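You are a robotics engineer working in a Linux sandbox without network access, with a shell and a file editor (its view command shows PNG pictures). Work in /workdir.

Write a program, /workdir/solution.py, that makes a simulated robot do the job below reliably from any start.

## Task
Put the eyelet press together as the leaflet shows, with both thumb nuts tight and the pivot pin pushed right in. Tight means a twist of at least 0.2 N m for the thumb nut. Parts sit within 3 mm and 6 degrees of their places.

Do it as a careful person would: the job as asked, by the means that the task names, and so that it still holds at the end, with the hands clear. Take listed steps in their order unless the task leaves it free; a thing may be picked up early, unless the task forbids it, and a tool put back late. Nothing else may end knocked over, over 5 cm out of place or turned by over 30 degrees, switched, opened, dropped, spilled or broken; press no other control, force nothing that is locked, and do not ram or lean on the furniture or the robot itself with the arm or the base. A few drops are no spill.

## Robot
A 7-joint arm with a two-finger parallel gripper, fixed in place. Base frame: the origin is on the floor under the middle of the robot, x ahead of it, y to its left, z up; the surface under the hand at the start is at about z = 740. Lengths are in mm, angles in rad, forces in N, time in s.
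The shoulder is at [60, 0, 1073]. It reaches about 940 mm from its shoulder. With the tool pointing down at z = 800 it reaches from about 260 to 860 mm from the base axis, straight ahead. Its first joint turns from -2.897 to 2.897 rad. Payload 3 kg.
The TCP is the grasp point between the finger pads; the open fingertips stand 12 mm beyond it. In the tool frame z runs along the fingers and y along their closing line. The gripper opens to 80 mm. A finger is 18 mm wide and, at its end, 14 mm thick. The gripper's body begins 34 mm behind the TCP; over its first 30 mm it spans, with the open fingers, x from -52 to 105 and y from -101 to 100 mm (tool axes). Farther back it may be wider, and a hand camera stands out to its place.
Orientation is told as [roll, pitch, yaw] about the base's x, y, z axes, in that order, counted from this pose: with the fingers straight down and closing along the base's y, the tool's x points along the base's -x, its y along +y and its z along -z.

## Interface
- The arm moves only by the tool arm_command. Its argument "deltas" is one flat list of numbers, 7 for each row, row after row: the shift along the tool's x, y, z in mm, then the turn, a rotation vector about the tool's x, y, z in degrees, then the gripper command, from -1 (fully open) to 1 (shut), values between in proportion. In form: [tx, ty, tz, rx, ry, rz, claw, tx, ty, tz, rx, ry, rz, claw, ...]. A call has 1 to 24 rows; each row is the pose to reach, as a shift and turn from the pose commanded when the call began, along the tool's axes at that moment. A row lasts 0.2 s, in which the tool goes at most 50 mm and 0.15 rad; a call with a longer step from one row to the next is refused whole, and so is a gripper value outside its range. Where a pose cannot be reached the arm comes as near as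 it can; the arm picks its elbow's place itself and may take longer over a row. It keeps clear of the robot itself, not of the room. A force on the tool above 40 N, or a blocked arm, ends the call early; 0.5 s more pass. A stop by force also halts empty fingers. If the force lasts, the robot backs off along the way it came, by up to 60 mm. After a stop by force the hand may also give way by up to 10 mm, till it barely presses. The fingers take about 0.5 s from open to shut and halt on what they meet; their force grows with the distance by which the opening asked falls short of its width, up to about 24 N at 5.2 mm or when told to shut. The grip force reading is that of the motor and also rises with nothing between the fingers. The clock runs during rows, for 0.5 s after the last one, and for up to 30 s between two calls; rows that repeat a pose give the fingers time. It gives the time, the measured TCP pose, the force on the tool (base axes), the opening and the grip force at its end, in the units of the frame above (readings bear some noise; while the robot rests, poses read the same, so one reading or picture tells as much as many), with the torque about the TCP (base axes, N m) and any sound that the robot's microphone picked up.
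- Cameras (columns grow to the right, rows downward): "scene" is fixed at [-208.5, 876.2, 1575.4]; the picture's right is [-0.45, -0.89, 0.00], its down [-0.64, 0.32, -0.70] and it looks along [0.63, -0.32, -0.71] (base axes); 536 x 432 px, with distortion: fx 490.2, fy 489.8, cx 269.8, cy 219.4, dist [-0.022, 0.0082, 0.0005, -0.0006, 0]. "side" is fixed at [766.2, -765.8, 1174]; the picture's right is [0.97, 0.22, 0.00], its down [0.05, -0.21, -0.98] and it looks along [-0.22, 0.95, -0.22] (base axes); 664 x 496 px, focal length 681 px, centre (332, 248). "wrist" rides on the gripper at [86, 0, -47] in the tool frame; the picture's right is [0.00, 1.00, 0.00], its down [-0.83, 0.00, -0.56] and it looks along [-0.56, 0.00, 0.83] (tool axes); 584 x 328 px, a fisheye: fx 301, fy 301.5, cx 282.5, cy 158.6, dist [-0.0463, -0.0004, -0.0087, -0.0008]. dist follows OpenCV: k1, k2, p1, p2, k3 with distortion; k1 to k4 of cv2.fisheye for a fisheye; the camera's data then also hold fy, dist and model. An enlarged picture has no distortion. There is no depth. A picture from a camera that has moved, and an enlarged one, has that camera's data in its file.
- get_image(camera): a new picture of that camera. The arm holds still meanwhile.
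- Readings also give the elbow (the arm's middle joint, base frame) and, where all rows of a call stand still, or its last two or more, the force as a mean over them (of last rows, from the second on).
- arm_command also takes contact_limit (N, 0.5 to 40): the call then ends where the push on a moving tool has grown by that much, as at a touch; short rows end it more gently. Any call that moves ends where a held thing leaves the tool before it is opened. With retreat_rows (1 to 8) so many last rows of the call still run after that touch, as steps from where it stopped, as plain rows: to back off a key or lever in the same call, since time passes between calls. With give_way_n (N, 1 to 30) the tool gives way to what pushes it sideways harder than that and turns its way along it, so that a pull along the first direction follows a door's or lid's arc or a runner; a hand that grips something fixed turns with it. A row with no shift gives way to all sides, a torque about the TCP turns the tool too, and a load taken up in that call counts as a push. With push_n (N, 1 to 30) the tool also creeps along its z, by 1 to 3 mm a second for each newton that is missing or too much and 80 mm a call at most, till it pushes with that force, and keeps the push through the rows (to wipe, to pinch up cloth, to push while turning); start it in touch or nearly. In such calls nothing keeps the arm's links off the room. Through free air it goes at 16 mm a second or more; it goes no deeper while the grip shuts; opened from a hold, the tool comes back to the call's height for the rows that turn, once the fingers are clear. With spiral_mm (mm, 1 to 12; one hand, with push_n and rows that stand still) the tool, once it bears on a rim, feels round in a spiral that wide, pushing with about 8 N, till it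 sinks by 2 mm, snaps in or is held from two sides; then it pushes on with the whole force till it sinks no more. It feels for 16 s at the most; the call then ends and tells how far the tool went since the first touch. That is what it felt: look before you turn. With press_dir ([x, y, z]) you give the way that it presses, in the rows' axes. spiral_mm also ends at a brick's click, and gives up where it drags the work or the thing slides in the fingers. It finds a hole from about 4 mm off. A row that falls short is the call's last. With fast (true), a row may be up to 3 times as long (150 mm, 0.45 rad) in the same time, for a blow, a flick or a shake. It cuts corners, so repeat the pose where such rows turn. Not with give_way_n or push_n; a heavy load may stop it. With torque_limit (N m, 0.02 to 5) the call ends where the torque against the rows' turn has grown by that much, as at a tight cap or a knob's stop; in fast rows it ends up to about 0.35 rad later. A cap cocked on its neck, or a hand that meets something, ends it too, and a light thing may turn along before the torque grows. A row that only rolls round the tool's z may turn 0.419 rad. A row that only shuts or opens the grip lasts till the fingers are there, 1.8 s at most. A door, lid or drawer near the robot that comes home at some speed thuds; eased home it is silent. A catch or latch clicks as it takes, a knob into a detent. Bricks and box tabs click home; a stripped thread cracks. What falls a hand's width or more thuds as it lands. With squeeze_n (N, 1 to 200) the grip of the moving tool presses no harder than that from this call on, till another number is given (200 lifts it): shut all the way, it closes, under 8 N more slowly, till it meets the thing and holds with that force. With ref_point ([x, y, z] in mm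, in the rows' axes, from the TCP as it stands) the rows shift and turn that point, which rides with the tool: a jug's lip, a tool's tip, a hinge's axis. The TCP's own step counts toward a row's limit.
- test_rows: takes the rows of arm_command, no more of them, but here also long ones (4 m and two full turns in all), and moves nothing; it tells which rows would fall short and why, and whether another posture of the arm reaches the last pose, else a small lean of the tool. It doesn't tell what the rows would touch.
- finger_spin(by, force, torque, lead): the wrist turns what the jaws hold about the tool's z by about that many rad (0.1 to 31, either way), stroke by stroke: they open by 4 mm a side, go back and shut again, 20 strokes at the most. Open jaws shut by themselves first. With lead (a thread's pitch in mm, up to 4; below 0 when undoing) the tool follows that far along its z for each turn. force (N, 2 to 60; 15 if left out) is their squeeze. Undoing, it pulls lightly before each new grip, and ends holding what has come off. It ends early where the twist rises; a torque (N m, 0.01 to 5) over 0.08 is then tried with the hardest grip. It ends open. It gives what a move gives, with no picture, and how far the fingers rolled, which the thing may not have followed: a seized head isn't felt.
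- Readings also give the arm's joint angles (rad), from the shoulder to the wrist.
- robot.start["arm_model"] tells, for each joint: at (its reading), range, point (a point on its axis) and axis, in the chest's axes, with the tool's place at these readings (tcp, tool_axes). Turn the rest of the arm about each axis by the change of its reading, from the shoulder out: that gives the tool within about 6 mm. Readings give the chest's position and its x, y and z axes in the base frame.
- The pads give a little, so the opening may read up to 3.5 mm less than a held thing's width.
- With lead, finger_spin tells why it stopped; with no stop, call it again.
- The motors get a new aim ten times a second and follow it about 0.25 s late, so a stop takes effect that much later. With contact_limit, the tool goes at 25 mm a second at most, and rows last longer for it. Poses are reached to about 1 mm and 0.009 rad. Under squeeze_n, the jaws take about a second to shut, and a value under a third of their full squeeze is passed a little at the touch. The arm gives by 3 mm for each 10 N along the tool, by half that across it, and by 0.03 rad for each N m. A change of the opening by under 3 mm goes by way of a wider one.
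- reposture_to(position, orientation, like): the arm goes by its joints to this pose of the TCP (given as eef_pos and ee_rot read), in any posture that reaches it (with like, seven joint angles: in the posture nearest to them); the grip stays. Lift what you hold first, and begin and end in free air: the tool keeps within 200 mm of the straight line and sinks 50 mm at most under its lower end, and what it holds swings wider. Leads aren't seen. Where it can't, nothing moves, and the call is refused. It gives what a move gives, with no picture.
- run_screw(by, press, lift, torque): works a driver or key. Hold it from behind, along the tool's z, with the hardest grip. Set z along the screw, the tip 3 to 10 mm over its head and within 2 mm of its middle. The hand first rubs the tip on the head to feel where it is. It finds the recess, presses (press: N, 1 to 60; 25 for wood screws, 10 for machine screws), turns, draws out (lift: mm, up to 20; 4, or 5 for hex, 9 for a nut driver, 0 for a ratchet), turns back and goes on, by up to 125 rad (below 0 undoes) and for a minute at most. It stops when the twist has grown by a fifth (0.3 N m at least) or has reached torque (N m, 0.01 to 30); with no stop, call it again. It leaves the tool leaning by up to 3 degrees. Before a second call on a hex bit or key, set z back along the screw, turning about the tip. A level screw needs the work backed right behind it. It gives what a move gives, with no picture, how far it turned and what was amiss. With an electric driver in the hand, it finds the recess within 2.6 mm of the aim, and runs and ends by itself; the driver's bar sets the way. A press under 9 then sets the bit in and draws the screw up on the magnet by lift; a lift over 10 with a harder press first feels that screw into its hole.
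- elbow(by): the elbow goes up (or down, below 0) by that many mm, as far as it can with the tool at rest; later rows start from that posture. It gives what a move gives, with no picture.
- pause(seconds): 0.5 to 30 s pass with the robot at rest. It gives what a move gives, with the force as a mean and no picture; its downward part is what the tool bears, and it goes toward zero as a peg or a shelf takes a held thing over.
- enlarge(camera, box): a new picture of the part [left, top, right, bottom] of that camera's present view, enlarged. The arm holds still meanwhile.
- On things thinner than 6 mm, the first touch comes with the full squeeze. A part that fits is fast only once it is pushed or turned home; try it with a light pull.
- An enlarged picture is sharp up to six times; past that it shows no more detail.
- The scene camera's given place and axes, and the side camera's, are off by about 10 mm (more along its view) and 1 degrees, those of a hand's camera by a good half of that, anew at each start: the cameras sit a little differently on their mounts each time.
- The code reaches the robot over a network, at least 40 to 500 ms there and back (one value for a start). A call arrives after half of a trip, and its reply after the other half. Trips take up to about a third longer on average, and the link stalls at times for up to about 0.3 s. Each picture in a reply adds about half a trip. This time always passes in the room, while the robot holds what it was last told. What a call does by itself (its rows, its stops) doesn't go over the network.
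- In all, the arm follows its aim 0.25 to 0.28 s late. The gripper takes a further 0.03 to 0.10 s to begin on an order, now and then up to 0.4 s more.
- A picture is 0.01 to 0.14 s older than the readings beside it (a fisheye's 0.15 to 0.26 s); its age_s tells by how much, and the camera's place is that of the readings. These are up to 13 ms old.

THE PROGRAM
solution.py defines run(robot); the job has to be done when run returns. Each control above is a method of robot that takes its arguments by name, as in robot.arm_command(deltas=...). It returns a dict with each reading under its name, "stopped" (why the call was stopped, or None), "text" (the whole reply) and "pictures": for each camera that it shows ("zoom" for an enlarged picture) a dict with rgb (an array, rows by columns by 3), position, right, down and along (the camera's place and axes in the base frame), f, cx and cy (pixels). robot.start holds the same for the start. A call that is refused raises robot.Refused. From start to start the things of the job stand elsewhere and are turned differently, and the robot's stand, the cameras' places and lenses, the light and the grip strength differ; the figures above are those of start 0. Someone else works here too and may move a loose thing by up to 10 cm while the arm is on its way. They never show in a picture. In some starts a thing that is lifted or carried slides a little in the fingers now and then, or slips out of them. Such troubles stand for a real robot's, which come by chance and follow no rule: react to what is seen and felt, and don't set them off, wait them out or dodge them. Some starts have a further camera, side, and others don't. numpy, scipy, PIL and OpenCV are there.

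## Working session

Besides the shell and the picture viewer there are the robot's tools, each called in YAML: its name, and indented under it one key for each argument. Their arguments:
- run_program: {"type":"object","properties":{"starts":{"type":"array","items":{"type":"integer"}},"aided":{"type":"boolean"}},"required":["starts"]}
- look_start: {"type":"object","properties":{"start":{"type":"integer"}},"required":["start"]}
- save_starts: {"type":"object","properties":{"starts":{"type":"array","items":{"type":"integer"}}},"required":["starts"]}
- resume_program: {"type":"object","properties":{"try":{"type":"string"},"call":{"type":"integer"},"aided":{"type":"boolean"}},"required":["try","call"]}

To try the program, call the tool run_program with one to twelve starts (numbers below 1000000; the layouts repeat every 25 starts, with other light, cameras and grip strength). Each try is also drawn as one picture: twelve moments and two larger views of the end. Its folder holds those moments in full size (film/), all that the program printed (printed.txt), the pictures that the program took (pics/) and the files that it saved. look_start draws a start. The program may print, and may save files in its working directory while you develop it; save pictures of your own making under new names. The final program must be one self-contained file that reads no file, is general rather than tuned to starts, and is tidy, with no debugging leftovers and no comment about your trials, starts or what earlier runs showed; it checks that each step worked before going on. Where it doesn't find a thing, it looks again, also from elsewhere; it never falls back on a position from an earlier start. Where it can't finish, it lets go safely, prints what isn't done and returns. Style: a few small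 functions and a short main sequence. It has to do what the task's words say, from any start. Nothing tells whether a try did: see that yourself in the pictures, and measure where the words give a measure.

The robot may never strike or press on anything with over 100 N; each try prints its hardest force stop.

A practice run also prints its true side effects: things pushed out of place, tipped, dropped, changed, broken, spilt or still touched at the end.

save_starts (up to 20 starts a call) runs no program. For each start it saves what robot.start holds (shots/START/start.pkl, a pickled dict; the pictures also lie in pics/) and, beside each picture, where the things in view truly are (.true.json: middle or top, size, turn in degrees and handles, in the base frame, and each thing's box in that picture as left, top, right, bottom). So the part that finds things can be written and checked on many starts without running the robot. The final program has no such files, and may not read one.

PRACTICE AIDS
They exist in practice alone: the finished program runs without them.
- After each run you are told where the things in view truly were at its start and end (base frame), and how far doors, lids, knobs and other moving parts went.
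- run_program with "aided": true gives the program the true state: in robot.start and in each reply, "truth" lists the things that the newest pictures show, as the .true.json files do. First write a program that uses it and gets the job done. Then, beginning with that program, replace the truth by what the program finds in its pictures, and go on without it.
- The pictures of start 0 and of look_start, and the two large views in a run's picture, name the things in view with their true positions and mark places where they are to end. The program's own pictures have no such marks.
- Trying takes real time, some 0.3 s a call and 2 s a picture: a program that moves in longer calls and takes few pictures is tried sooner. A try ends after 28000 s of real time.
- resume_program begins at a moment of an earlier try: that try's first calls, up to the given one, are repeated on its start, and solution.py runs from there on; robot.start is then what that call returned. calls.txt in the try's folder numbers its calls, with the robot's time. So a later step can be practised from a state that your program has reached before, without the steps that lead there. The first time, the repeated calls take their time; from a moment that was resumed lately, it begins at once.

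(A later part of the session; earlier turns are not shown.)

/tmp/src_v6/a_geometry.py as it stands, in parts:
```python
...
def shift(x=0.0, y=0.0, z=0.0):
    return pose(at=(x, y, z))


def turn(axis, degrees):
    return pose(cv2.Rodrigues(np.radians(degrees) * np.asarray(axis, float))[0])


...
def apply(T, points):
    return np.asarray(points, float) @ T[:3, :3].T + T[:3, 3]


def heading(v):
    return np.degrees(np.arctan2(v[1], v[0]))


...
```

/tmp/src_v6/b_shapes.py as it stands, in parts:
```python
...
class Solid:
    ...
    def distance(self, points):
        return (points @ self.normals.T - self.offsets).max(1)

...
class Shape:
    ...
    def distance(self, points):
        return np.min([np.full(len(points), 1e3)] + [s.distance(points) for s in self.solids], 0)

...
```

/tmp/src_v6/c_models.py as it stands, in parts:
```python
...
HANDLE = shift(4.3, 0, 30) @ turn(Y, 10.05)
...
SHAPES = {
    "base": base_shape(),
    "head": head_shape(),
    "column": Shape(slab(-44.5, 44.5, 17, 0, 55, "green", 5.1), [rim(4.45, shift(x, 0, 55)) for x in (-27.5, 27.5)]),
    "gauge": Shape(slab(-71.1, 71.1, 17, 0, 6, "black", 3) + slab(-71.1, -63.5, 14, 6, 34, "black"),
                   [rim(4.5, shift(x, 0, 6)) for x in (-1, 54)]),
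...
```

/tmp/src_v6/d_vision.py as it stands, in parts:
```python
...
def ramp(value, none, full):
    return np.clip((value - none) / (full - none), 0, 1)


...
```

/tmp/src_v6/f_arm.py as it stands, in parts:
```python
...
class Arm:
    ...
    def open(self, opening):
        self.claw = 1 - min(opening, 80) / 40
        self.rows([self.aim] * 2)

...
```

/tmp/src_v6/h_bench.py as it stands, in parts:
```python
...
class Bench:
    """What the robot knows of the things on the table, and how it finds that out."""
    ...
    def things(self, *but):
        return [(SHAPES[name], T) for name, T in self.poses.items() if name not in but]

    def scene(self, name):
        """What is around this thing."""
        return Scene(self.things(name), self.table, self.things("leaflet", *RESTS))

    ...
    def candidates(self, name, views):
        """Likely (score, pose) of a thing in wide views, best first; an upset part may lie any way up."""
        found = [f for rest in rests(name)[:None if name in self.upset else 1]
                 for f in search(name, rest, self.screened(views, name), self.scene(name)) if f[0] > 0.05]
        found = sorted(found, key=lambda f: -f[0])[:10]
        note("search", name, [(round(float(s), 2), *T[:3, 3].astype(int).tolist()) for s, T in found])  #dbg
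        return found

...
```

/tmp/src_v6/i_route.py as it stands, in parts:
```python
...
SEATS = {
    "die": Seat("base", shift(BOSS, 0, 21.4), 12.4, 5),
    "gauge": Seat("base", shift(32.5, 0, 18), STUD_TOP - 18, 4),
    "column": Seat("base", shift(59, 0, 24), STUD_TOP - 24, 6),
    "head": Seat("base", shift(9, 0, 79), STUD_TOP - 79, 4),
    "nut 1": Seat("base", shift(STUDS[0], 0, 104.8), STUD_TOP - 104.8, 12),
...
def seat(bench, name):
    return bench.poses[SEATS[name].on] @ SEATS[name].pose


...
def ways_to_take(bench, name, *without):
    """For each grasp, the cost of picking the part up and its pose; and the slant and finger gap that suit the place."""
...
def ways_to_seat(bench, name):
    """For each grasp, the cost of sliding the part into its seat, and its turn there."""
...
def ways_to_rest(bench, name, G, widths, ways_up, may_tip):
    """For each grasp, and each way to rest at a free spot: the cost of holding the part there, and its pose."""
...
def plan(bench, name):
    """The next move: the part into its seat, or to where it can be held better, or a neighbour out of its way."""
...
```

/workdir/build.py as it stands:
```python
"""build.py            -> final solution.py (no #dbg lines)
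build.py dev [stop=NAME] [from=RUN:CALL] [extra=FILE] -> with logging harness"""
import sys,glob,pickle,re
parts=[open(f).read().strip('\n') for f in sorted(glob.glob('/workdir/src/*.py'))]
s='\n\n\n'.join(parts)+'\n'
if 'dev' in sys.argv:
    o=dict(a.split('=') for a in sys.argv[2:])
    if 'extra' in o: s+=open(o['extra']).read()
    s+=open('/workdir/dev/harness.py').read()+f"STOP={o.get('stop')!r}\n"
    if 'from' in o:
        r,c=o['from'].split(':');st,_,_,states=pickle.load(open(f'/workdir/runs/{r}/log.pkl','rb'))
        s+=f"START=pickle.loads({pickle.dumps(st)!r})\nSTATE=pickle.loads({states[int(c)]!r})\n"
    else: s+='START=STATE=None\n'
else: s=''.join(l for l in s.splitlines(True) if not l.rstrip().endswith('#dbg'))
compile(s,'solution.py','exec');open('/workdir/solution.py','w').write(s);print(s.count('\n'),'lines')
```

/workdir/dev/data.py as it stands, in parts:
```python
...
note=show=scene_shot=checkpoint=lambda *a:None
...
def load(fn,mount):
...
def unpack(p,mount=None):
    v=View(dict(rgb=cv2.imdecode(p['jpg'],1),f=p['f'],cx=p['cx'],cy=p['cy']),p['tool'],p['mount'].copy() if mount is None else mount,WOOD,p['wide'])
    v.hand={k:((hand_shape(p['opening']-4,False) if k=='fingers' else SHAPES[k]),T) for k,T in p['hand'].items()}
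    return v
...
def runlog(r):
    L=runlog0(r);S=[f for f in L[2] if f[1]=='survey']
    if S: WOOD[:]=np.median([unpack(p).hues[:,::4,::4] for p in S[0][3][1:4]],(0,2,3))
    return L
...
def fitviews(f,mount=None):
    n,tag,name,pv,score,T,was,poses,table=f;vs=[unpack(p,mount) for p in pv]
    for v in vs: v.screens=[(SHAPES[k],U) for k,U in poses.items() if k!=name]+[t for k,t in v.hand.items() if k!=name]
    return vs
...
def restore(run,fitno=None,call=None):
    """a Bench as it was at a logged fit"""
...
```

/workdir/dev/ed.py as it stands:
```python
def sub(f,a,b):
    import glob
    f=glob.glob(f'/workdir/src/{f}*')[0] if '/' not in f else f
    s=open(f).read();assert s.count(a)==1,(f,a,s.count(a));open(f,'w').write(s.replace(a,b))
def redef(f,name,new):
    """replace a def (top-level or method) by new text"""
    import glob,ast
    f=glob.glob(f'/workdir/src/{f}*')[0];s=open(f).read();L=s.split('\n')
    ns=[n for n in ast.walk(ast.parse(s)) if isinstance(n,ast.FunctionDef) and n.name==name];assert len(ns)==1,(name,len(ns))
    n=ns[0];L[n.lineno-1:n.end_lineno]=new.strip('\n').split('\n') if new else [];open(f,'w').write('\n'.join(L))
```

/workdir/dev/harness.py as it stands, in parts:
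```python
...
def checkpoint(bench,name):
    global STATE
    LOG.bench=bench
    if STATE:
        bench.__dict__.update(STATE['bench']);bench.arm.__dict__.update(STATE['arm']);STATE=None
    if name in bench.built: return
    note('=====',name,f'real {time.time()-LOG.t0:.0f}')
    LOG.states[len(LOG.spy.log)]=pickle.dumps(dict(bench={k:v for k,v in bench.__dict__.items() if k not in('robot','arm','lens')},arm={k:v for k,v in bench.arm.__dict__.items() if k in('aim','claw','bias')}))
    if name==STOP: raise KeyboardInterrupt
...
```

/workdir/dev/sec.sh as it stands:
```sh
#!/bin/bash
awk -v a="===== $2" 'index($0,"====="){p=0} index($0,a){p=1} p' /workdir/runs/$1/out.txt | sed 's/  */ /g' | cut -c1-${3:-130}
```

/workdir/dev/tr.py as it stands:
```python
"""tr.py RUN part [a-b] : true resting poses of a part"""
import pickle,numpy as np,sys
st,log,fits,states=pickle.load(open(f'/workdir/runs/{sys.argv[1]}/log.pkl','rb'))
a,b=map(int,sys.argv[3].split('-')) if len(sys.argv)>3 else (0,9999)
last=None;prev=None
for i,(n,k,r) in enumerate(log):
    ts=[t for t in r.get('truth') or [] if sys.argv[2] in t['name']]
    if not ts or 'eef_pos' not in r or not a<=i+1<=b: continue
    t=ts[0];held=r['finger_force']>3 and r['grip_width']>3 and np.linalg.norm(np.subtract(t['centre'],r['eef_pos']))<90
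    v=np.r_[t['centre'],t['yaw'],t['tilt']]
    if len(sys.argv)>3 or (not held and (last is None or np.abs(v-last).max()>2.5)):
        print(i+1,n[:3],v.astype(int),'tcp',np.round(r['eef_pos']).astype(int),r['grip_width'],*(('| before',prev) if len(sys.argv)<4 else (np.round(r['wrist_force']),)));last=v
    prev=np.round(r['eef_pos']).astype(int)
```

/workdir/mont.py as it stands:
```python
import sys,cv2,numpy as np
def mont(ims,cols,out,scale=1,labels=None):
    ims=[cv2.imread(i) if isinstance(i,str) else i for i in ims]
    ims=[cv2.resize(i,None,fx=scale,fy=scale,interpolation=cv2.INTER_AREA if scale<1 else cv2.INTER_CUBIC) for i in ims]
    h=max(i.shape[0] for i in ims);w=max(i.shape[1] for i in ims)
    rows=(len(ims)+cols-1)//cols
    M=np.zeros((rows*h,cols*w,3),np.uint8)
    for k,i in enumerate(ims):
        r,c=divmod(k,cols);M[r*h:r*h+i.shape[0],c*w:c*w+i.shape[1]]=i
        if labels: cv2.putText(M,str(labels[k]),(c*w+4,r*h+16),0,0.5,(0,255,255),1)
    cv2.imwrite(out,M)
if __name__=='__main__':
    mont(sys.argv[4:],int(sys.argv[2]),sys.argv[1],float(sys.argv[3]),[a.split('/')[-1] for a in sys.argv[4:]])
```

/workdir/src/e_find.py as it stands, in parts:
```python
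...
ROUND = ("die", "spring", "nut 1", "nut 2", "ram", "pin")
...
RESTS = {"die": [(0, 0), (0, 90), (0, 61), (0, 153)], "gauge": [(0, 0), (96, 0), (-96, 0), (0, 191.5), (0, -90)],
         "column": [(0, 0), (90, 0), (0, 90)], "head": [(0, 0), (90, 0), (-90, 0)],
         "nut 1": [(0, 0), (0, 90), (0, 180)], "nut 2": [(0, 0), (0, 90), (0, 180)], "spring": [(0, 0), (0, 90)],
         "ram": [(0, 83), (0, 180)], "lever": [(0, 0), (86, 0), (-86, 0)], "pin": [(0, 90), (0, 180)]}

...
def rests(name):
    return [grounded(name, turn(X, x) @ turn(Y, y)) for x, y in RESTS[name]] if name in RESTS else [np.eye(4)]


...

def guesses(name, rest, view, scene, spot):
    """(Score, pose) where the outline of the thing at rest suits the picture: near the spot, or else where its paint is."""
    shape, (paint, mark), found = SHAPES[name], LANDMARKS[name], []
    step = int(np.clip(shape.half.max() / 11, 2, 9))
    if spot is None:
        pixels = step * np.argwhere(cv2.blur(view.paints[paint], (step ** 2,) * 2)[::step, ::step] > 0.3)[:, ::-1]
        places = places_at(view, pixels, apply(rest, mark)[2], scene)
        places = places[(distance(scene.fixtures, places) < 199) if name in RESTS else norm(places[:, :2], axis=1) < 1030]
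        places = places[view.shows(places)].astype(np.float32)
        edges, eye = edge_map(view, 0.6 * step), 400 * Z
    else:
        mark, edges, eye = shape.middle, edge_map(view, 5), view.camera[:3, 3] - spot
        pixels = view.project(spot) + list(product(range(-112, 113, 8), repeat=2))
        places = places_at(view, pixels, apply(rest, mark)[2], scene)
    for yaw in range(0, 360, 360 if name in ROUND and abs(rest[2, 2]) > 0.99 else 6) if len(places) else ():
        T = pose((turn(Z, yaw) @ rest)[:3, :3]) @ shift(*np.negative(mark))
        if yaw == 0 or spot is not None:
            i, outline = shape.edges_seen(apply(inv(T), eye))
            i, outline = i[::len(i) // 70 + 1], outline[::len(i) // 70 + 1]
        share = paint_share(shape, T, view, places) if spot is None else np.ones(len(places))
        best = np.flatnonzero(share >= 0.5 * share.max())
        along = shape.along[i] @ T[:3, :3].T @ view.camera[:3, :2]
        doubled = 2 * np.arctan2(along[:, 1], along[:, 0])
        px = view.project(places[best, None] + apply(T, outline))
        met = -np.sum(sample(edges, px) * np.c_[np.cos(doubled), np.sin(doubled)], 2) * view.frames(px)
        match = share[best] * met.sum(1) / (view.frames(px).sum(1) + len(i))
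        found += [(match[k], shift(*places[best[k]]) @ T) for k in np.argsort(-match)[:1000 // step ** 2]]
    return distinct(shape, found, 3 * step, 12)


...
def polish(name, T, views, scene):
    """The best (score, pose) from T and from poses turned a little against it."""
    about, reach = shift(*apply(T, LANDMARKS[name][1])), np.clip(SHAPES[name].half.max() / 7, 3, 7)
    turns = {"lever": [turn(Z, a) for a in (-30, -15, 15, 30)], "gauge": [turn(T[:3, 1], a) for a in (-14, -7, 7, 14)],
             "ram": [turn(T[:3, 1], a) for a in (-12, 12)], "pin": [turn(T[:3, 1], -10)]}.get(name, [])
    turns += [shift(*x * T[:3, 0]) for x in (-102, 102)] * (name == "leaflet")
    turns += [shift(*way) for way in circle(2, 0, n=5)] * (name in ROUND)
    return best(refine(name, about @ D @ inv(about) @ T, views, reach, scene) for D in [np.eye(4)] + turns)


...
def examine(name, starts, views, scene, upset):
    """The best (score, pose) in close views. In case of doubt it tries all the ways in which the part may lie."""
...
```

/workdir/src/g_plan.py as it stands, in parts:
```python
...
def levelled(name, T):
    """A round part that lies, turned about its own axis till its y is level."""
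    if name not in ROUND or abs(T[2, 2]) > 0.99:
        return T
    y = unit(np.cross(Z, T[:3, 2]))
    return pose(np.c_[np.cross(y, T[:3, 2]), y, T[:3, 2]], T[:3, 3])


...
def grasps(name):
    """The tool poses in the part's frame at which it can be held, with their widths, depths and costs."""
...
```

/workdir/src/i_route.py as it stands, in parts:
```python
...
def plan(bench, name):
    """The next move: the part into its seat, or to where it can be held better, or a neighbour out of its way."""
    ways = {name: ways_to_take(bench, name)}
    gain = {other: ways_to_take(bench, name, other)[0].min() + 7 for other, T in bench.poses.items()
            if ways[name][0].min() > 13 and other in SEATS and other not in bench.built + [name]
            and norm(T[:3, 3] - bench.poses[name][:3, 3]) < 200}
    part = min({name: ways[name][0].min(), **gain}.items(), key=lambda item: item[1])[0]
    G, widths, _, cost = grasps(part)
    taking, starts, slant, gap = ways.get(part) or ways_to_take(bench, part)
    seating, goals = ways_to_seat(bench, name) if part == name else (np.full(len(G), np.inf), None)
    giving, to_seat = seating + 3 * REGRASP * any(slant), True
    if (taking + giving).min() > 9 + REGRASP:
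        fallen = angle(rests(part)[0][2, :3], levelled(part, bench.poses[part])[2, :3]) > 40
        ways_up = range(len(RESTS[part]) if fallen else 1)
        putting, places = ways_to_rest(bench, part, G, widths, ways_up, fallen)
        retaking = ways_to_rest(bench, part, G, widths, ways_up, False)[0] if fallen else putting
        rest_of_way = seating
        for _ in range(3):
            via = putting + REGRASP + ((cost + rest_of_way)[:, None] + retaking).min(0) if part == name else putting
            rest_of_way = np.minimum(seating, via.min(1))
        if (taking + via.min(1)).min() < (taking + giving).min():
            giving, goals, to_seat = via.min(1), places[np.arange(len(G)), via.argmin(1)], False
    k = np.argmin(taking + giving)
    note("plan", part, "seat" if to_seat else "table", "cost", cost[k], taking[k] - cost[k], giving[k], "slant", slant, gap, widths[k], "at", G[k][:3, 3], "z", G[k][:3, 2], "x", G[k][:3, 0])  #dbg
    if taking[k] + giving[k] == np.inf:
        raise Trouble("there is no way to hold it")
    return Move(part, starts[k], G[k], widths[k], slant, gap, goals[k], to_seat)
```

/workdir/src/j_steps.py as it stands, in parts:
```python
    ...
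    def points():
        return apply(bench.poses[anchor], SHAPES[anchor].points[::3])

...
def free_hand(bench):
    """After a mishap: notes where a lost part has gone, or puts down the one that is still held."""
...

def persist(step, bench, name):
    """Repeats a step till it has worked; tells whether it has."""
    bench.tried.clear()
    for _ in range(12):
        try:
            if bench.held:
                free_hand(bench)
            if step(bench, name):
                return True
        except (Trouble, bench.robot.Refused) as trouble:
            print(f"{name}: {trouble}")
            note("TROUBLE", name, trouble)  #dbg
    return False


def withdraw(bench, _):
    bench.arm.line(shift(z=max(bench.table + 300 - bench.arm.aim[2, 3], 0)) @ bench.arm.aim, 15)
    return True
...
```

```bash
cd /workdir && export OMP_NUM_THREADS=1 && cat > /tmp/e.py <<'EOF'
exec(open('/workdir/dev/ed.py').read())
sub('e','''"nut 1": [(0, 0), (0, 90), (0, 180)], "nut 2": [(0, 0), (0, 90), (0, 180)], "spring": [(0, 0), (0, 90)],
         "ram": [(0, 83), (0, 180)], "lever": [(0, 0), (86, 0), (-86, 0)], "pin": [(0, 90), (0, 180)]}''',
'''"nut 1": [(0, 0), (0, 90), (0, 180), (0, 44)], "nut 2": [(0, 0), (0, 90), (0, 180), (0, 44)],
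         "spring": [(0, 0), (0, 90)], "ram": [(0, 83), (0, 180)],
         "lever": [(0, 0), (86, 0), (-86, 0), (0, 84), (0, -117)], "pin": [(0, 90), (0, 180)]}''')
sub('e','''    turns += [shift(*x * T[:3, 0])''','''    turns += [turn((T @ HANDLE)[:3, 2], a) for a in range(45, 360, 45)] * (name == "lever" and bool(T[2, 2] < 0.9))
    turns += [shift(*x * T[:3, 0])''')
sub('i','''        putting, places = ways_to_rest(bench, part, G, widths, ways_up, fallen)
        retaking = ways_to_rest(bench, part, G, widths, ways_up, False)[0] if fallen else putting
''','''        putting, places = retaking, _ = ways_to_rest(bench, part, G, widths, ways_up, False)
        if fallen or (taking + putting.min(1)).min() == np.inf:
            putting, places = ways_to_rest(bench, part, G, widths, ways_up, True)
''')
redef('j','persist','''def persist(step, bench, name):
    """Repeats a step till it has worked, a dozen times or for half an hour at the most; tells whether it has."""
    bench.tried.clear()
    until = bench.arm.reading["time_s"] + 1800
    for _ in range(12):
        try:
            if bench.held:
                free_hand(bench)
            if step(bench, name):
                return True
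        except (Trouble, bench.robot.Refused) as trouble:
            print(f"{name}: {trouble}")
            note("TROUBLE", name, trouble)  #dbg
        if bench.arm.reading["time_s"] > until:
            break
    return False
''')
EOF
python /tmp/e.py; cat > /tmp/x.py <<'EOF'
exec(open('/workdir/dev/data.py').read())
st,log,fits,states=runlog('022_start96')
pickle.dump((st,log[:1200],fits[:135],{k:v for k,v in states.items() if k<1200}),open('/workdir/runs/022_start96/log.pkl','wb'))
rows=[]
for r in ('022_start96','022_start98','022_start93'):
    st,log,fits,states=runlog(r)
    f=[f for f in fits if f[1]=='survey'][1];print(f[0],len(f[3]))
    ims=[]
    for p in [f[3][k] for k in (0,4,5,7,9) if k<len(f[3])]:
        v=unpack(p);light,red,yellow=v.hues-v.wood[:,None,None]
        w=ramp(np.abs(red)+np.abs(yellow),0.22,0.12)*ramp(light,-0.9,-0.5)
        a=cv2.blur(w,(101,101))>0.45
        im=v.rgb[...,::-1].copy();im[~a,0]=200;ims.append(cv2.resize(im,(300,300)))
    rows.append(np.hstack((ims+[0*ims[0]]*5)[:5]))
cv2.imwrite('/workdir/m.png',np.vstack(rows))
EOF
python /tmp/x.py
```

```text
117 5
102 14
105 14
```

View /workdir/m.png

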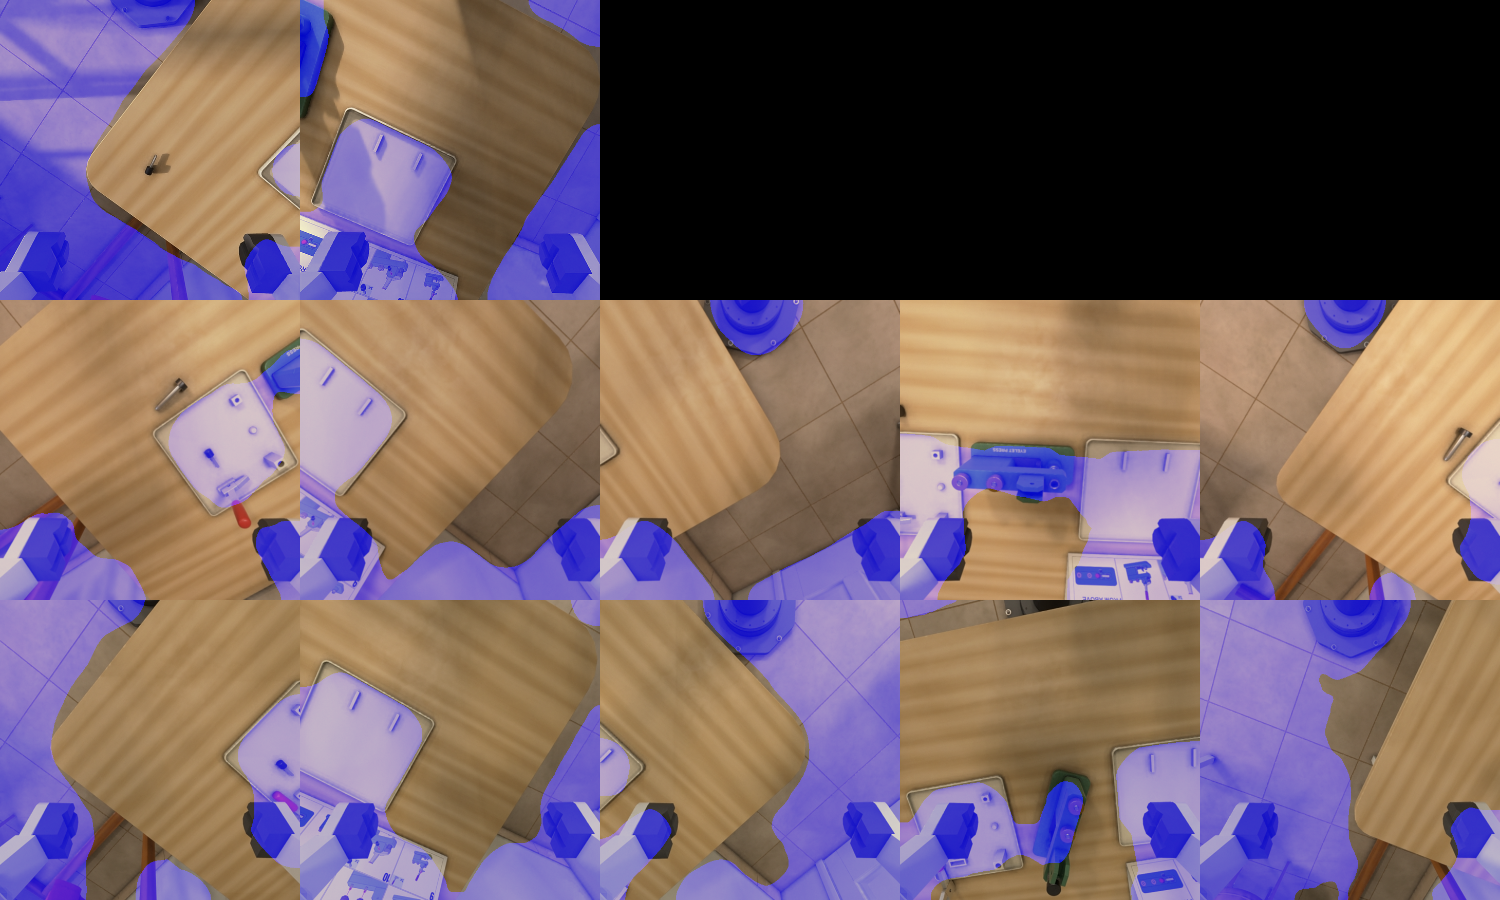

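```bash
cd /workdir && export OMP_NUM_THREADS=1 && cat > /tmp/e.py <<'EOF'
exec(open('/workdir/dev/ed.py').read())
sub('e','''def guesses(name''','''def on_strip(places, scene):
    """Which of the places are on the strip of the table along which the trays stand."""
    ends = sorted((T[:2, 3] for _, T in scene.fixtures), key=heading)
    middle, span = (ends[0] + ends[-1]) / 2, ends[-1] - ends[0]
    along, across, _ = np.abs(apply(inv(shift(*middle) @ turn(Z, heading(span))), places)).T
    return (along < norm(span) / 2 + 310) & (across < 370)


def guesses(name''')
sub('e','''        places = places[(distance(scene.fixtures, places) < 199) if name in RESTS else norm(places[:, :2], axis=1) < 1030]
''','''        places = places[(norm(places[:, :2], axis=1) < 1030) & (name not in RESTS or on_strip(places, scene))]
''')
EOF
python /tmp/e.py; sh dev/sec.sh 022_start96 pin 140 | sed -n 24,38p; cat > /tmp/x.py <<'EOF'
exec(open('/workdir/dev/data.py').read())
note=lambda *a:print(*a)
st,log,fits,states=runlog('022_start96')
f=fits[117];vs=[unpack(p) for p in f[3]]
b=restore('022_start96',117,1000);b.poses.pop('pin',None);b.upset.add('pin')
b.candidates('pin',vs)
b=restore('022_start98',102,900);b.upset.add('spring')
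T=b.poses['spring']=shift(627,7,757.5)
m=plan(b,'spring');print(m.goal)
st,log,fits,states=runlog('022_start93')
b=restore('022_start93',92,885);b.poses.pop('lever');b.upset.add('lever')
for k in (92,93,94,96):
    t0=time.time();f=fits[k]
    s,T=examine('lever',[f[6] if f[6] is not None else f[5]],fitviews(f),b.scene('lever'),True);print(k,s,apply(T,SHAPES['lever'].middle),time.time()-t0)
b.poses['lever']=pickle.load(open('/tmp/lever93.pkl','rb'))
for k in range(3):
    t0=time.time();m=plan(b,'lever');print(time.time()-t0)
    if m.to_seat: break
    b.poses['lever']=m.goal
EOF
python /tmp/x.py
```

```text
1014 2176s [110] identify pin score 0.23 at [464.77 840.05 749.28]
1018 2184s [111] identify pin score 0.28 at [466.54 827.02 756.38]
1022 2193s [112] identify pin score 0.35 at [362.64 915.52 759.54]
1026 2203s [113] identify pin score 0.14 at [260.3 685.11 749.37]
1030 2214s [114] identify pin score 0.27 at [387.06 519.91 750.61]
1034 2224s [115] identify pin score 0.22 at [837.58 332.3 776.77]
1038 2232s [116] identify pin score 0.15 at [777.22 415.75 764.31]
1038 2232s [117] survey {'base': [466, 383, 802], 'die': [421, 336, 775], 'gauge': [489, 406, 774], 'column': [508, 425, 791], 'head': [473,
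1046 2250s [118] locate pin score 0.25 moved [ 23.01 3.51 -11.18] [36. 57.63 71.9 ]
1046 2250s plan pin seat cost 2.44 inf inf slant (0, 0) 6.0 16.0 at [ 0. 0. 11.] z [ 0. 0. -1.] x [-1. 0. 0.]
1046 2250s TROUBLE pin there is no way to hold it
1054 2284s [119] locate pin score 0.25 moved [-0.95 -0.11 0.47] [0.23 0.52 0.56]
1061 2301s search pin [(0.25, 476, 826, 750), (0.23, 487, 815, 749), (0.2, 376, 923, 750), (0.16, 351, 948, 751), (0.12, 376, 935, 760), (0.
1064 2310s [120] identify pin score 0.25 at [490.88 805.37 754.38]
1068 2317s [121] identify pin score 0.23 at [377.68 912.78 754.55]
search pin [(0.41, 730, -87, 748), (0.3, 475, 831, 747), (0.26, 438, 374, 774), (0.26, 463, 841, 748), (0.25, 479, 826, 747), (0.16, 738, -92, 755), (0.12, 253, 673, 759), (0.11, 457, 351, 770)]
plan spring seat cost 2.1970015117104724 inf 3.100062691416622 slant (0, 0) 6.0 23.3 at [ 0.  0. 15.] z [ 0.  0. -1.] x [-1.  0.  0.]Traceback (most recent call last):
  File "/tmp/x.py", line 9, in <module>
    m=plan(b,'spring');print(m.goal)
  File "/workdir/src/i_route.py", line 115, in plan
    raise Trouble("there is no way to hold it")
Trouble: there is no way to hold it
```

```bash
cd /workdir && export OMP_NUM_THREADS=1 && cat > /tmp/y.py <<'EOF'
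exec(open('/workdir/dev/data.py').read())
b=restore('022_start98',102,900);b.upset.add('spring')
T=b.poses['spring']=shift(627,7,757.5)
G,w,d,c=grasps('spring')
t,_,sl,gap=ways_to_take(b,'spring');k=np.flatnonzero(np.isfinite(t));print(t[k],sl,gap,G[k][:,:3,3],G[k][:,:3,2],G[k][:,:3,0])
print(ways_to_seat(b,'spring')[0][k])
for tip in (False,True): print(ways_to_rest(b,'spring',G[k],w[k],range(1),tip)[0].min(1),ways_to_rest(b,'spring',G[k],w[k],[1],tip)[0].min(1))
EOF
python /tmp/y.py; sed -i '/^m=plan(b,.spring/d; /^b.candidates/d' /tmp/x.py; python /tmp/x.py
```

```text
[14.36 12.26 15.26 13.23] (0, 0) 6.0 [[-7.07  0.   20.43]
 [-8.36  0.   21.96]
 [-7.07  0.   23.43]
 [-8.36  0.   24.96]] [[ 0.64  0.   -0.77]
 [ 0.64  0.   -0.77]
 [ 0.64  0.   -0.77]
 [ 0.64  0.   -0.77]] [[-0.77  0.   -0.64]
 [-0.77  0.   -0.64]
 [-0.77  0.   -0.64]
 [-0.77  0.   -0.64]]
[inf inf inf inf]
[inf inf inf inf] [4.86 4.86 4.86 4.86]
[inf inf inf inf] [2.52 2.52 2.52 2.52]
92 0.49643869102697236 [865.64 272.99 772.4 ] 35.86417508125305
93 0.4001896939077111 [865.64 273.07 772.18] 20.71877908706665
94 0.4694418044558425 [865.88 272.79 772.87] 19.862783193588257
96 0.3252066399816405 [865.7  272.51 773.43] 18.778000593185425
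plan lever table cost 4.629891466793485 1.544238481705281 10.060757413151785 slant (0, 0) 6.0 20.9 at [  7.88   0.   120.21] z [ 0.87  0.   -0.5 ] x [ 0.5  -0.    0.87]
36.56918168067932
plan lever seat cost 2.126866288562608 5.900770848832337e-06 5.0182240202517305e-06 slant (0, 0) 6.0 20.9 at [ 19.14   0.   116.7 ] z [-0.  0. -1.] x [ 1. -0. -0.]
2.193377733230591
```

```bash
cd /workdir && export OMP_NUM_THREADS=1 && cat > /tmp/e.py <<'EOF'
exec(open('/workdir/dev/ed.py').read())
sub('i','''        ways_up = range(len(RESTS[part]) if fallen else 1)
        putting, places = retaking, _ = ways_to_rest(bench, part, G, widths, ways_up, False)
        if fallen or (taking + putting.min(1)).min() == np.inf:
            putting, places = ways_to_rest(bench, part, G, widths, ways_up, True)
''','''        putting, places = retaking, _ = ways_to_rest(bench, part, G, widths, [0], False)
        if fallen or (taking + putting.min(1)).min() == np.inf:
            (putting, places), (retaking, _) = (ways_to_rest(bench, part, G, widths, range(len(RESTS[part])), may_tip)
                                                for may_tip in (True, False))
''')
EOF
python /tmp/e.py; cat > dev/t30.py <<'EOF'
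"""round parts on the base plate, or lever/ram next to the press: can they be taken?"""
exec(open('/workdir/dev/data.py').read())
import types
FO=pickle.load(open('/workdir/dev/found.pkl','rb'))
for s in eval(sys.argv[1]):
    rng=np.random.default_rng(s)
    st=pickle.load(open(f'/workdir/shots/{s}/start.pkl','rb'));b=Bench(types.SimpleNamespace(start=st));b.poses={n:levelled(n,T) for n,T in FO[s].items()};b.table=b.poses['base'][2,3]
    b.on_table += [p for name, T in b.poses.items() for p in apply(T, SHAPES[name].corners[::3])]
    line=''
    for n in SEATS:
        for rep in range(2*(n in ROUND and n not in('nut 2','ram'))):
            for _ in range(3000):
                T=b.poses['base']@shift(rng.uniform(-100,100),rng.uniform(-38,38),PLATE)@turn(Z,rng.uniform(0,360))@rests(n)[rep]
                p=apply(T,SHAPES[n].points[::2]);p=p[p[:,2]>p[:,2].min()+2]
                if distance(b.things(n),p).min()>0: break
            b.poses[n]=levelled(n,T);c,_,sl,gap=ways_to_take(b,n)
            line+=f" {n[:3]}{rep}:{c.min():.0f}"
        b.poses[n]=seat(b,n);b.built.append(n)
    print(s,line,flush=True)
EOF
(timeout 400 python dev/t30.py "[0,2,3,4,5]" > /tmp/a.txt 2>&1 & timeout 400 python dev/t30.py "[7,8,9,10,11]" > /tmp/b.txt 2>&1; wait); cat /tmp/a.txt /tmp/b.txt; grep -n "" runs/022_start98/calls.txt | sed -n 735,738p | cut -c1-150
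```

```text
0  die0:7 die1:5 nut0:10 nut1:inf spr0:8 spr1:inf pin0:inf pin1:24
2  die0:4 die1:10 nut0:9 nut1:inf spr0:8 spr1:inf pin0:24 pin1:inf
3  die0:5 die1:5 nut0:5 nut1:9 spr0:19 spr1:8 pin0:inf pin1:15
4  die0:6 die1:5 nut0:11 nut1:7 spr0:8 spr1:14 pin0:15 pin1:13
5  die0:4 die1:6 nut0:inf nut1:23 spr0:inf spr1:6 pin0:inf pin1:9
7  die0:5 die1:5 nut0:6 nut1:14 spr0:6 spr1:5 pin0:inf pin1:10
8  die0:3 die1:5 nut0:6 nut1:12 spr0:6 spr1:7 pin0:inf pin1:10
9  die0:6 die1:15 nut0:7 nut1:15 spr0:6 spr1:16 pin0:13 pin1:8
10  die0:5 die1:6 nut0:8 nut1:14 spr0:12 spr1:19 pin0:14 pin1:inf
11  die0:3 die1:7 nut0:8 nut1:12 spr0:6 spr1:5 pin0:12 pin1:10
735:735 1598.0 s arm_command
736:736 1600.4 s reposture_to
737:737 1601.4 s arm_command
738:738 1603.0 s arm_command
```

```bash
cd /workdir && sed -i "s/bench.arm.__dict__.update(STATE\['arm'\]);STATE=None/bench.arm.__dict__.update(STATE['arm']);STATE=None\n        if norm(bench.arm.aim-bench.arm.tool)>3: bench.arm.aim=bench.arm.tool;bench.arm.claw=0.9/" dev/harness.py && python build.py dev from=022_start98:653 stop=ram
```

```text
1667 lines
```

resume_program:
  try: "022_start98"
  call: 736
  aided: true

```text
start 98: the program ran to its end; ended at 1803 s after 90 calls; force stops 0; side effects: none; picture: runs/023_start98/film.png
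truly, at the start (base frame, mm): press base middle [601.0, -40.0, 801.0], turned -90.0 degrees; lower die middle [641.0, -385.0, 758.0], turned -63.0 degrees; edge gauge middle [650.0, 196.0, 761.0], turned -97.0 degrees; column block middle [738.0, 185.0, 771.0], turned -90.0 degrees; press head middle [495.0, 270.0, 776.0], turned -107.0 degrees; return spring middle [737.0, 18.0, 751.0], turned 147.0 degrees; press ram middle [506.0, -323.0, 750.0], turned -171.0 degrees; press lever middle [738.0, -319.0, 809.0], turned -90.0 degrees; pivot pin middle [665.0, -321.0, 752.0], turned -90.0 degrees; thumb nut middle [569.0, -298.0, 752.0], turned 37.0 degrees; thumb nut middle [623.0, -441.0, 748.0], turned 106.0 degrees; narrow cream tray middle [663.0, -285.0, 762.0], turned -90.0 degrees; wide cream tray middle [663.0, 215.0, 746.0], turned -90.0 degrees
truly, at the end (base frame, mm): press base middle [601.0, -40.0, 801.0], turned -90.0 degrees; lower die middle [601.0, 25.0, 775.0], turned -31.0 degrees; edge gauge middle [601.0, -73.0, 775.0], turned -90.0 degrees; column block middle [601.0, -99.0, 791.0], turned -90.0 degrees; press head middle [601.0, -50.0, 855.0], turned -91.0 degrees; return spring middle [602.0, 25.0, 856.0], turned 2.0 degrees; press ram middle [506.0, -323.0, 750.0], turned -171.0 degrees; press lever middle [738.0, -319.0, 809.0], turned -90.0 degrees; pivot pin middle [665.0, -321.0, 752.0], turned -90.0 degrees; thumb nut middle [601.0, -72.0, 853.0], turned 61.0 degrees; thumb nut middle [601.0, -127.0, 853.0], turned 102.0 degrees; wide cream tray middle [661.0, 215.0, 746.0], turned -90.0 degrees; narrow cream tray middle [663.0, -285.0, 762.0], turned -90.0 degrees
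spring: it is not in the fingers
```

```bash
cd /workdir; sed 's/  */ /g' runs/023_start98/out.txt | cut -c1-150; python dev/tr.py 023_start98 spring; python build.py dev from=022_start93:856
```

```text
0 0s ===== spring real 1880
9 1615s [0] locate spring score 0.0 moved [ 0.52 2.21 -0. ] [-0. 0. 0.32]
16 1628s search spring [(0.34, 627, 8, 756), (0.3, 617, 5, 770), (0.28, 628, 19, 766), (0.27, 626, -2, 770), (0.27, 638, 4, 771), (0.16, 733, -280, 74
19 1639s [1] identify spring score 0.5 at [628.07 7.58 767.47]
27 1651s [2] locate spring score 0.49 moved [-0.11 0.03 0. ] [-0. 0. -1.77]
27 1651s plan spring table cost 5.06 7.21 22.2 slant (0, 0) 6.0 23.3 at [-8.36 0. 21.96] z [ 0.64 0. -0.77] x [-0.77 0. -0.64]
32 1691s [3] last spring score 0.46 moved [-1.01 -0.05 0.04] [ 0. 0. -1.27]
39 1703s down [-0.1 -0.48 -0.53]
41 1707s lifted 23.3 22.6 32.0 [24.96 -1.46]
42 1707s [4] hold spring score 0.12 moved [-0.72 0.01 -2.2 ] [ 0.01 4.08 -0.06]
46 1724s TROUBLE spring it is not in the fingers
55 1736s [5] locate spring score 0.48 moved [-9.35 -2.74 -3.32] [ 17.1 -73.53 -19.41]
55 1736s plan spring seat cost 2.81 0.1 0.54 slant (0, 0) 6.0 23.3 at [ 1.22 0. 18.89] z [-0.17 0. -0.98] x [-0.98 0. 0.17]
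60 1756s [6] last spring score 0.49 moved [ 0.27 -0.06 0. ] [0. 0. 2.16]
65 1766s down [ 0.56 -1.02 0.86]
67 1770s lifted 23.3 23.1 32.0 [0. 0.]
71 1776s [7] press head score 0.37 moved [-0.12 -0.15 0.01] [ 0. 0. -0.57]
72 1776s [8] hold spring score 0.3 moved [-0.12 -0.03 0.11] [ 0.05 -0.02 0.02]
75 1781s [9] press head score 0.34 moved [0. 0.1 0. ] [0. 0. 0.05]
76 1781s [10] hold spring score 0.3 moved [ 0.04 -0.04 0.24] [0.08 0. 0.04]
79 1786s sink [ 0.13 0.5 -0.25] [ 1.4 -0.38 3.6 ] 0.21
80 1788s sink [-0.16 -0. -0.25] [ 1.5 -0.98 4.4 ] 0.21
90 1803s [11] seated spring score 0.48 moved [ 0.37 0.23 -0.46] [-0.01 -1.23 -0.05]
90 1803s ===== ram real 2139
90 1803s end real 2139
1 arm [627   7 769 115   0] tcp [574  28 960] 4.2 | before None
46 arm [466 211 751 -42   0] tcp [482 217 824] 0.1 | before [483 217 865]
81 arm [602  25 856   2   0] tcp [602  26 863] 35.0 | before [602  26 863]
1667 lines
```

resume_program:
  try: "022_start93"
  call: 877
  aided: true

```text
start 93: the program ran to its end; ended at 2278 s after 132 calls; force stops 1, the hardest at 40 N; side effects: none; picture: runs/024_start93/film.png
truly, at the start (base frame, mm): press base middle [588.0, 425.0, 801.0], turned -160.0 degrees; lower die middle [638.0, 160.0, 754.0], turned 52.0 degrees; edge gauge middle [273.0, 614.0, 769.0], turned 100.0 degrees; column block middle [476.0, 625.0, 771.0], turned -48.0 degrees; press head middle [400.0, 596.0, 780.0], turned -48.0 degrees; return spring middle [720.0, 277.0, 755.0], turned 65.0 degrees; press ram middle [811.0, 208.0, 758.0], turned -170.0 degrees; press lever middle [818.0, 296.0, 809.0], turned -45.0 degrees; pivot pin middle [768.0, 244.0, 752.0], turned -45.0 degrees; thumb nut middle [589.0, 197.0, 748.0], turned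 -59.0 degrees; thumb nut middle [801.0, 90.0, 748.0], turned 96.0 degrees
truly, at the end (base frame, mm): press base middle [588.0, 425.0, 801.0], turned -160.0 degrees; lower die middle [649.0, 447.0, 775.0], turned 95.0 degrees; edge gauge middle [558.0, 413.0, 775.0], turned -161.0 degrees; column block middle [532.0, 404.0, 791.0], turned -160.0 degrees; press head middle [579.0, 421.0, 855.0], turned -160.0 degrees; return spring middle [649.0, 446.0, 856.0], turned 98.0 degrees; press ram middle [649.0, 446.0, 840.0], turned 144.0 degrees; press lever middle [621.0, 437.0, 929.0], turned -160.0 degrees; pivot pin middle [614.0, 440.0, 879.0], turned -159.0 degrees; thumb nut middle [558.0, 414.0, 853.0], turned 11.0 degrees; thumb nut middle [507.0, 395.0, 853.0], turned -159.0 degrees; narrow cream tray middle [741.0, 268.0, 762.0], turned -45.0 degrees; wide cream tray middle [399.0, 596.0, 746.0], turned -48.0 degrees
```

```bash
cd /workdir; for r in runs/021_*; do echo $r $(sh dev/sec.sh $(basename $r) pin 150 | grep -E "sink|seated" | tail -3 | cut -d' ' -f3- | tr '\n' '|'); done; grep -l "sound" runs/02[12]*/out.txt | wc -l; grep -h "sound" runs/02[12]*/out.txt | cut -d' ' -f3- | sort | uniq -c | sort -rn | head -5
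```

```text
runs/021_start75 sink [-0.08 -0.77 0.39] [-2. 0.11 5.89] 0.17|sink [-0.15 -0.67 0.32] [0.39 0.71 3.74] 0.17|[84] seated pin score 0.58 moved [ 0.13 -0.87 -0.15] [ 1. -0.04 -0.03]|
runs/021_start76 sink [-0.12 -0.12 -0.22] [-0.17 0.71 5.16] 0.14|sink [ 0.16 -0.12 -0.22] [-0.33 -0.69 3.33] 0.14|[92] seated pin score 0.54 moved [ 0.15 -0.17 -0.17] [ 0.68 0.16 -0.02]|
runs/021_start77 sink [0.12 0.16 0.07] [-2.72 -1.9 2.17] 0.24|sink [ 0.12 0.15 -0.01] [-0.88 0.4 4.52] 0.33|[79] seated pin score 0.56 moved [-0.97 -0.52 -0.74] [0.53 1.09 0. ]|
runs/021_start78 sink [-1.59 0.36 0.25] [-2.32 -2. 3.45] 0.43|sink [-1.54 0.37 0.15] [ 0.64 -2.5 5.61] 0.49|[74] seated pin score 0.61 moved [-0.3 0.07 0.08] [ 0.75 0.06 -0.01]|
runs/021_start79 sink [0.06 0.47 0.35] [-1.41 -0.51 4.29] 0.34|sink [-0.07 0.59 0.23] [-0.91 -1.61 3.19] 0.26|[73] seated pin score 0.58 moved [ 0.61 -0.4 -0.02] [ 0.49 0.41 -0.01]|
runs/021_start80 sink [-0.98 -0.28 0.24] [-0.48 -1. 3.65] 0.39|sink [-0.98 -0.18 0.24] [0.07 0.3 4.08] 0.39|[81] seated pin score 0.51 moved [-1.49 -0.68 -0.19] [ 0.59 0.13 -0.01]|
runs/021_start81 sink [-0.75 0.31 0.1 ] [-1.6 -0.7 2.32] 0.6|sink [-0.8 0.28 0.05] [-0.14 -0.8 3.33] 0.59|[99] seated pin score 0.59 moved [-0.58 -1.2 0.29] [ 0.08 -0.67 -0.01]|
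runs/021_start82 sink [-0.15 -0.32 0.15] [ 1.18 -0.8 4.78] 0.15|sink [-0.17 -0.32 0.15] [-0.28 -0.8 4.56] 0.15|[73] seated pin score 0.57 moved [-0.65 -0.29 -0.03] [ 1.21 -0.03 -0.02]|
runs/021_start83 sink [-0.33 -0.44 -0.09] [-2.47 -0.91 3.29] 0.15|sink [-0.51 -0.43 -0.12] [-0.14 0.1 3.84] 0.13|[78] seated pin score 0.55 moved [-0.24 -1.2 -0.28] [0.73 0.43 0. ]|
runs/021_start84 sink [-0.36 -0.02 -0.05] [-0.18 -0.78 5.21] 0.09|sink [-0.42 -0.01 -0.06] [ 0.19 -0.59 2.74] 0.13|[78] seated pin score 0.57 moved [-0.43 -0.92 -0.19] [ 0.64 -0.31 -0.05]|
runs/021_start85 sink [ 0.26 -0.65 0.17] [ 0.61 -0.4 2.07] 0.24|sink [ 0.38 -0.59 0.11] [-1.92 -0. 4.44] 0.21|[72] seated pin score 0.66 moved [ 0.5 -0.49 -0.2 ] [ 1.53 0.32 -0.01]|
runs/021_start86 sink [-0.13 -0.16 0.41] [-0.37 -0.29 4.73] 0.32|sink [-0.13 -0.16 0.41] [1.43 0.01 2.84] 0.32|[78] seated pin score 0.55 moved [ 1.21 -0.37 -0.16] [ 0.34 -0.99 0.01]|
0
```

```bash
cd /workdir && python - <<'EOF'
import glob,re,numpy as np,collections
D=collections.defaultdict(list)
for f in glob.glob('/workdir/runs/01[89]*/out.txt')+glob.glob('/workdir/runs/02[12]*/out.txt'):
    for m in re.finditer(r'seated (.*) score ([\d.]+) moved \[([^\]]*)\]',open(f).read()):
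        if float(m[2])>0.19: D[m[1]].append([float(m[2]),*map(float,m[3].split())])
for n,v in D.items():
    v=np.array(v)
    if 'nut' in n: print(n,np.sort(v[v[:,3]>3,3])[[0,1,-2,-1]]);v=v[v[:,3]<=3]
    print(n,len(v),'score',np.sort(v[:,0])[:3],'z',np.sort(v[:,3])[[0,1,-2,-1]],'xy',np.sort(np.hypot(v[:,1],v[:,2]))[-2:].round(1))
EOF
```

```text
die 44 score [0.38 0.42 0.44] z [-1.46 -1.24  0.52  1.94] xy [1.5 1.6]
gauge 44 score [0.43 0.43 0.45] z [-0.76 -0.74  0.85  0.89] xy [1.3 1.4]
column 44 score [0.38 0.4  0.41] z [-1.21 -1.19  0.52  0.84] xy [1.5 1.8]
head 44 score [0.32 0.44 0.44] z [-0.99 -0.65  0.65  0.92] xy [1.5 2. ]
nut 1 [6.13 6.78 8.36 8.96]
nut 1 44 score [0.53 0.55 0.57] z [-0.67 -0.13  1.03  1.05] xy [1.7 2. ]
nut 2 [4.81 6.77 8.46 8.6 ]
nut 2 45 score [0.58 0.58 0.58] z [-0.7  -0.58  0.97  1.41] xy [1.6 1.7]
spring 42 score [0.41 0.43 0.48] z [-0.76 -0.41  1.17  1.19] xy [1.3 1.5]
ram 41 score [0.43 0.48 0.48] z [-1.56 -0.46  0.44  1.  ] xy [1.7 2. ]
lever 41 score [0.44 0.49 0.51] z [-1.04 -0.79  0.55  1.32] xy [1.  1.2]
pin 40 score [0.47 0.5  0.51] z [-0.74 -0.73  1.53  3.04] xy [1.6 2.5]
```

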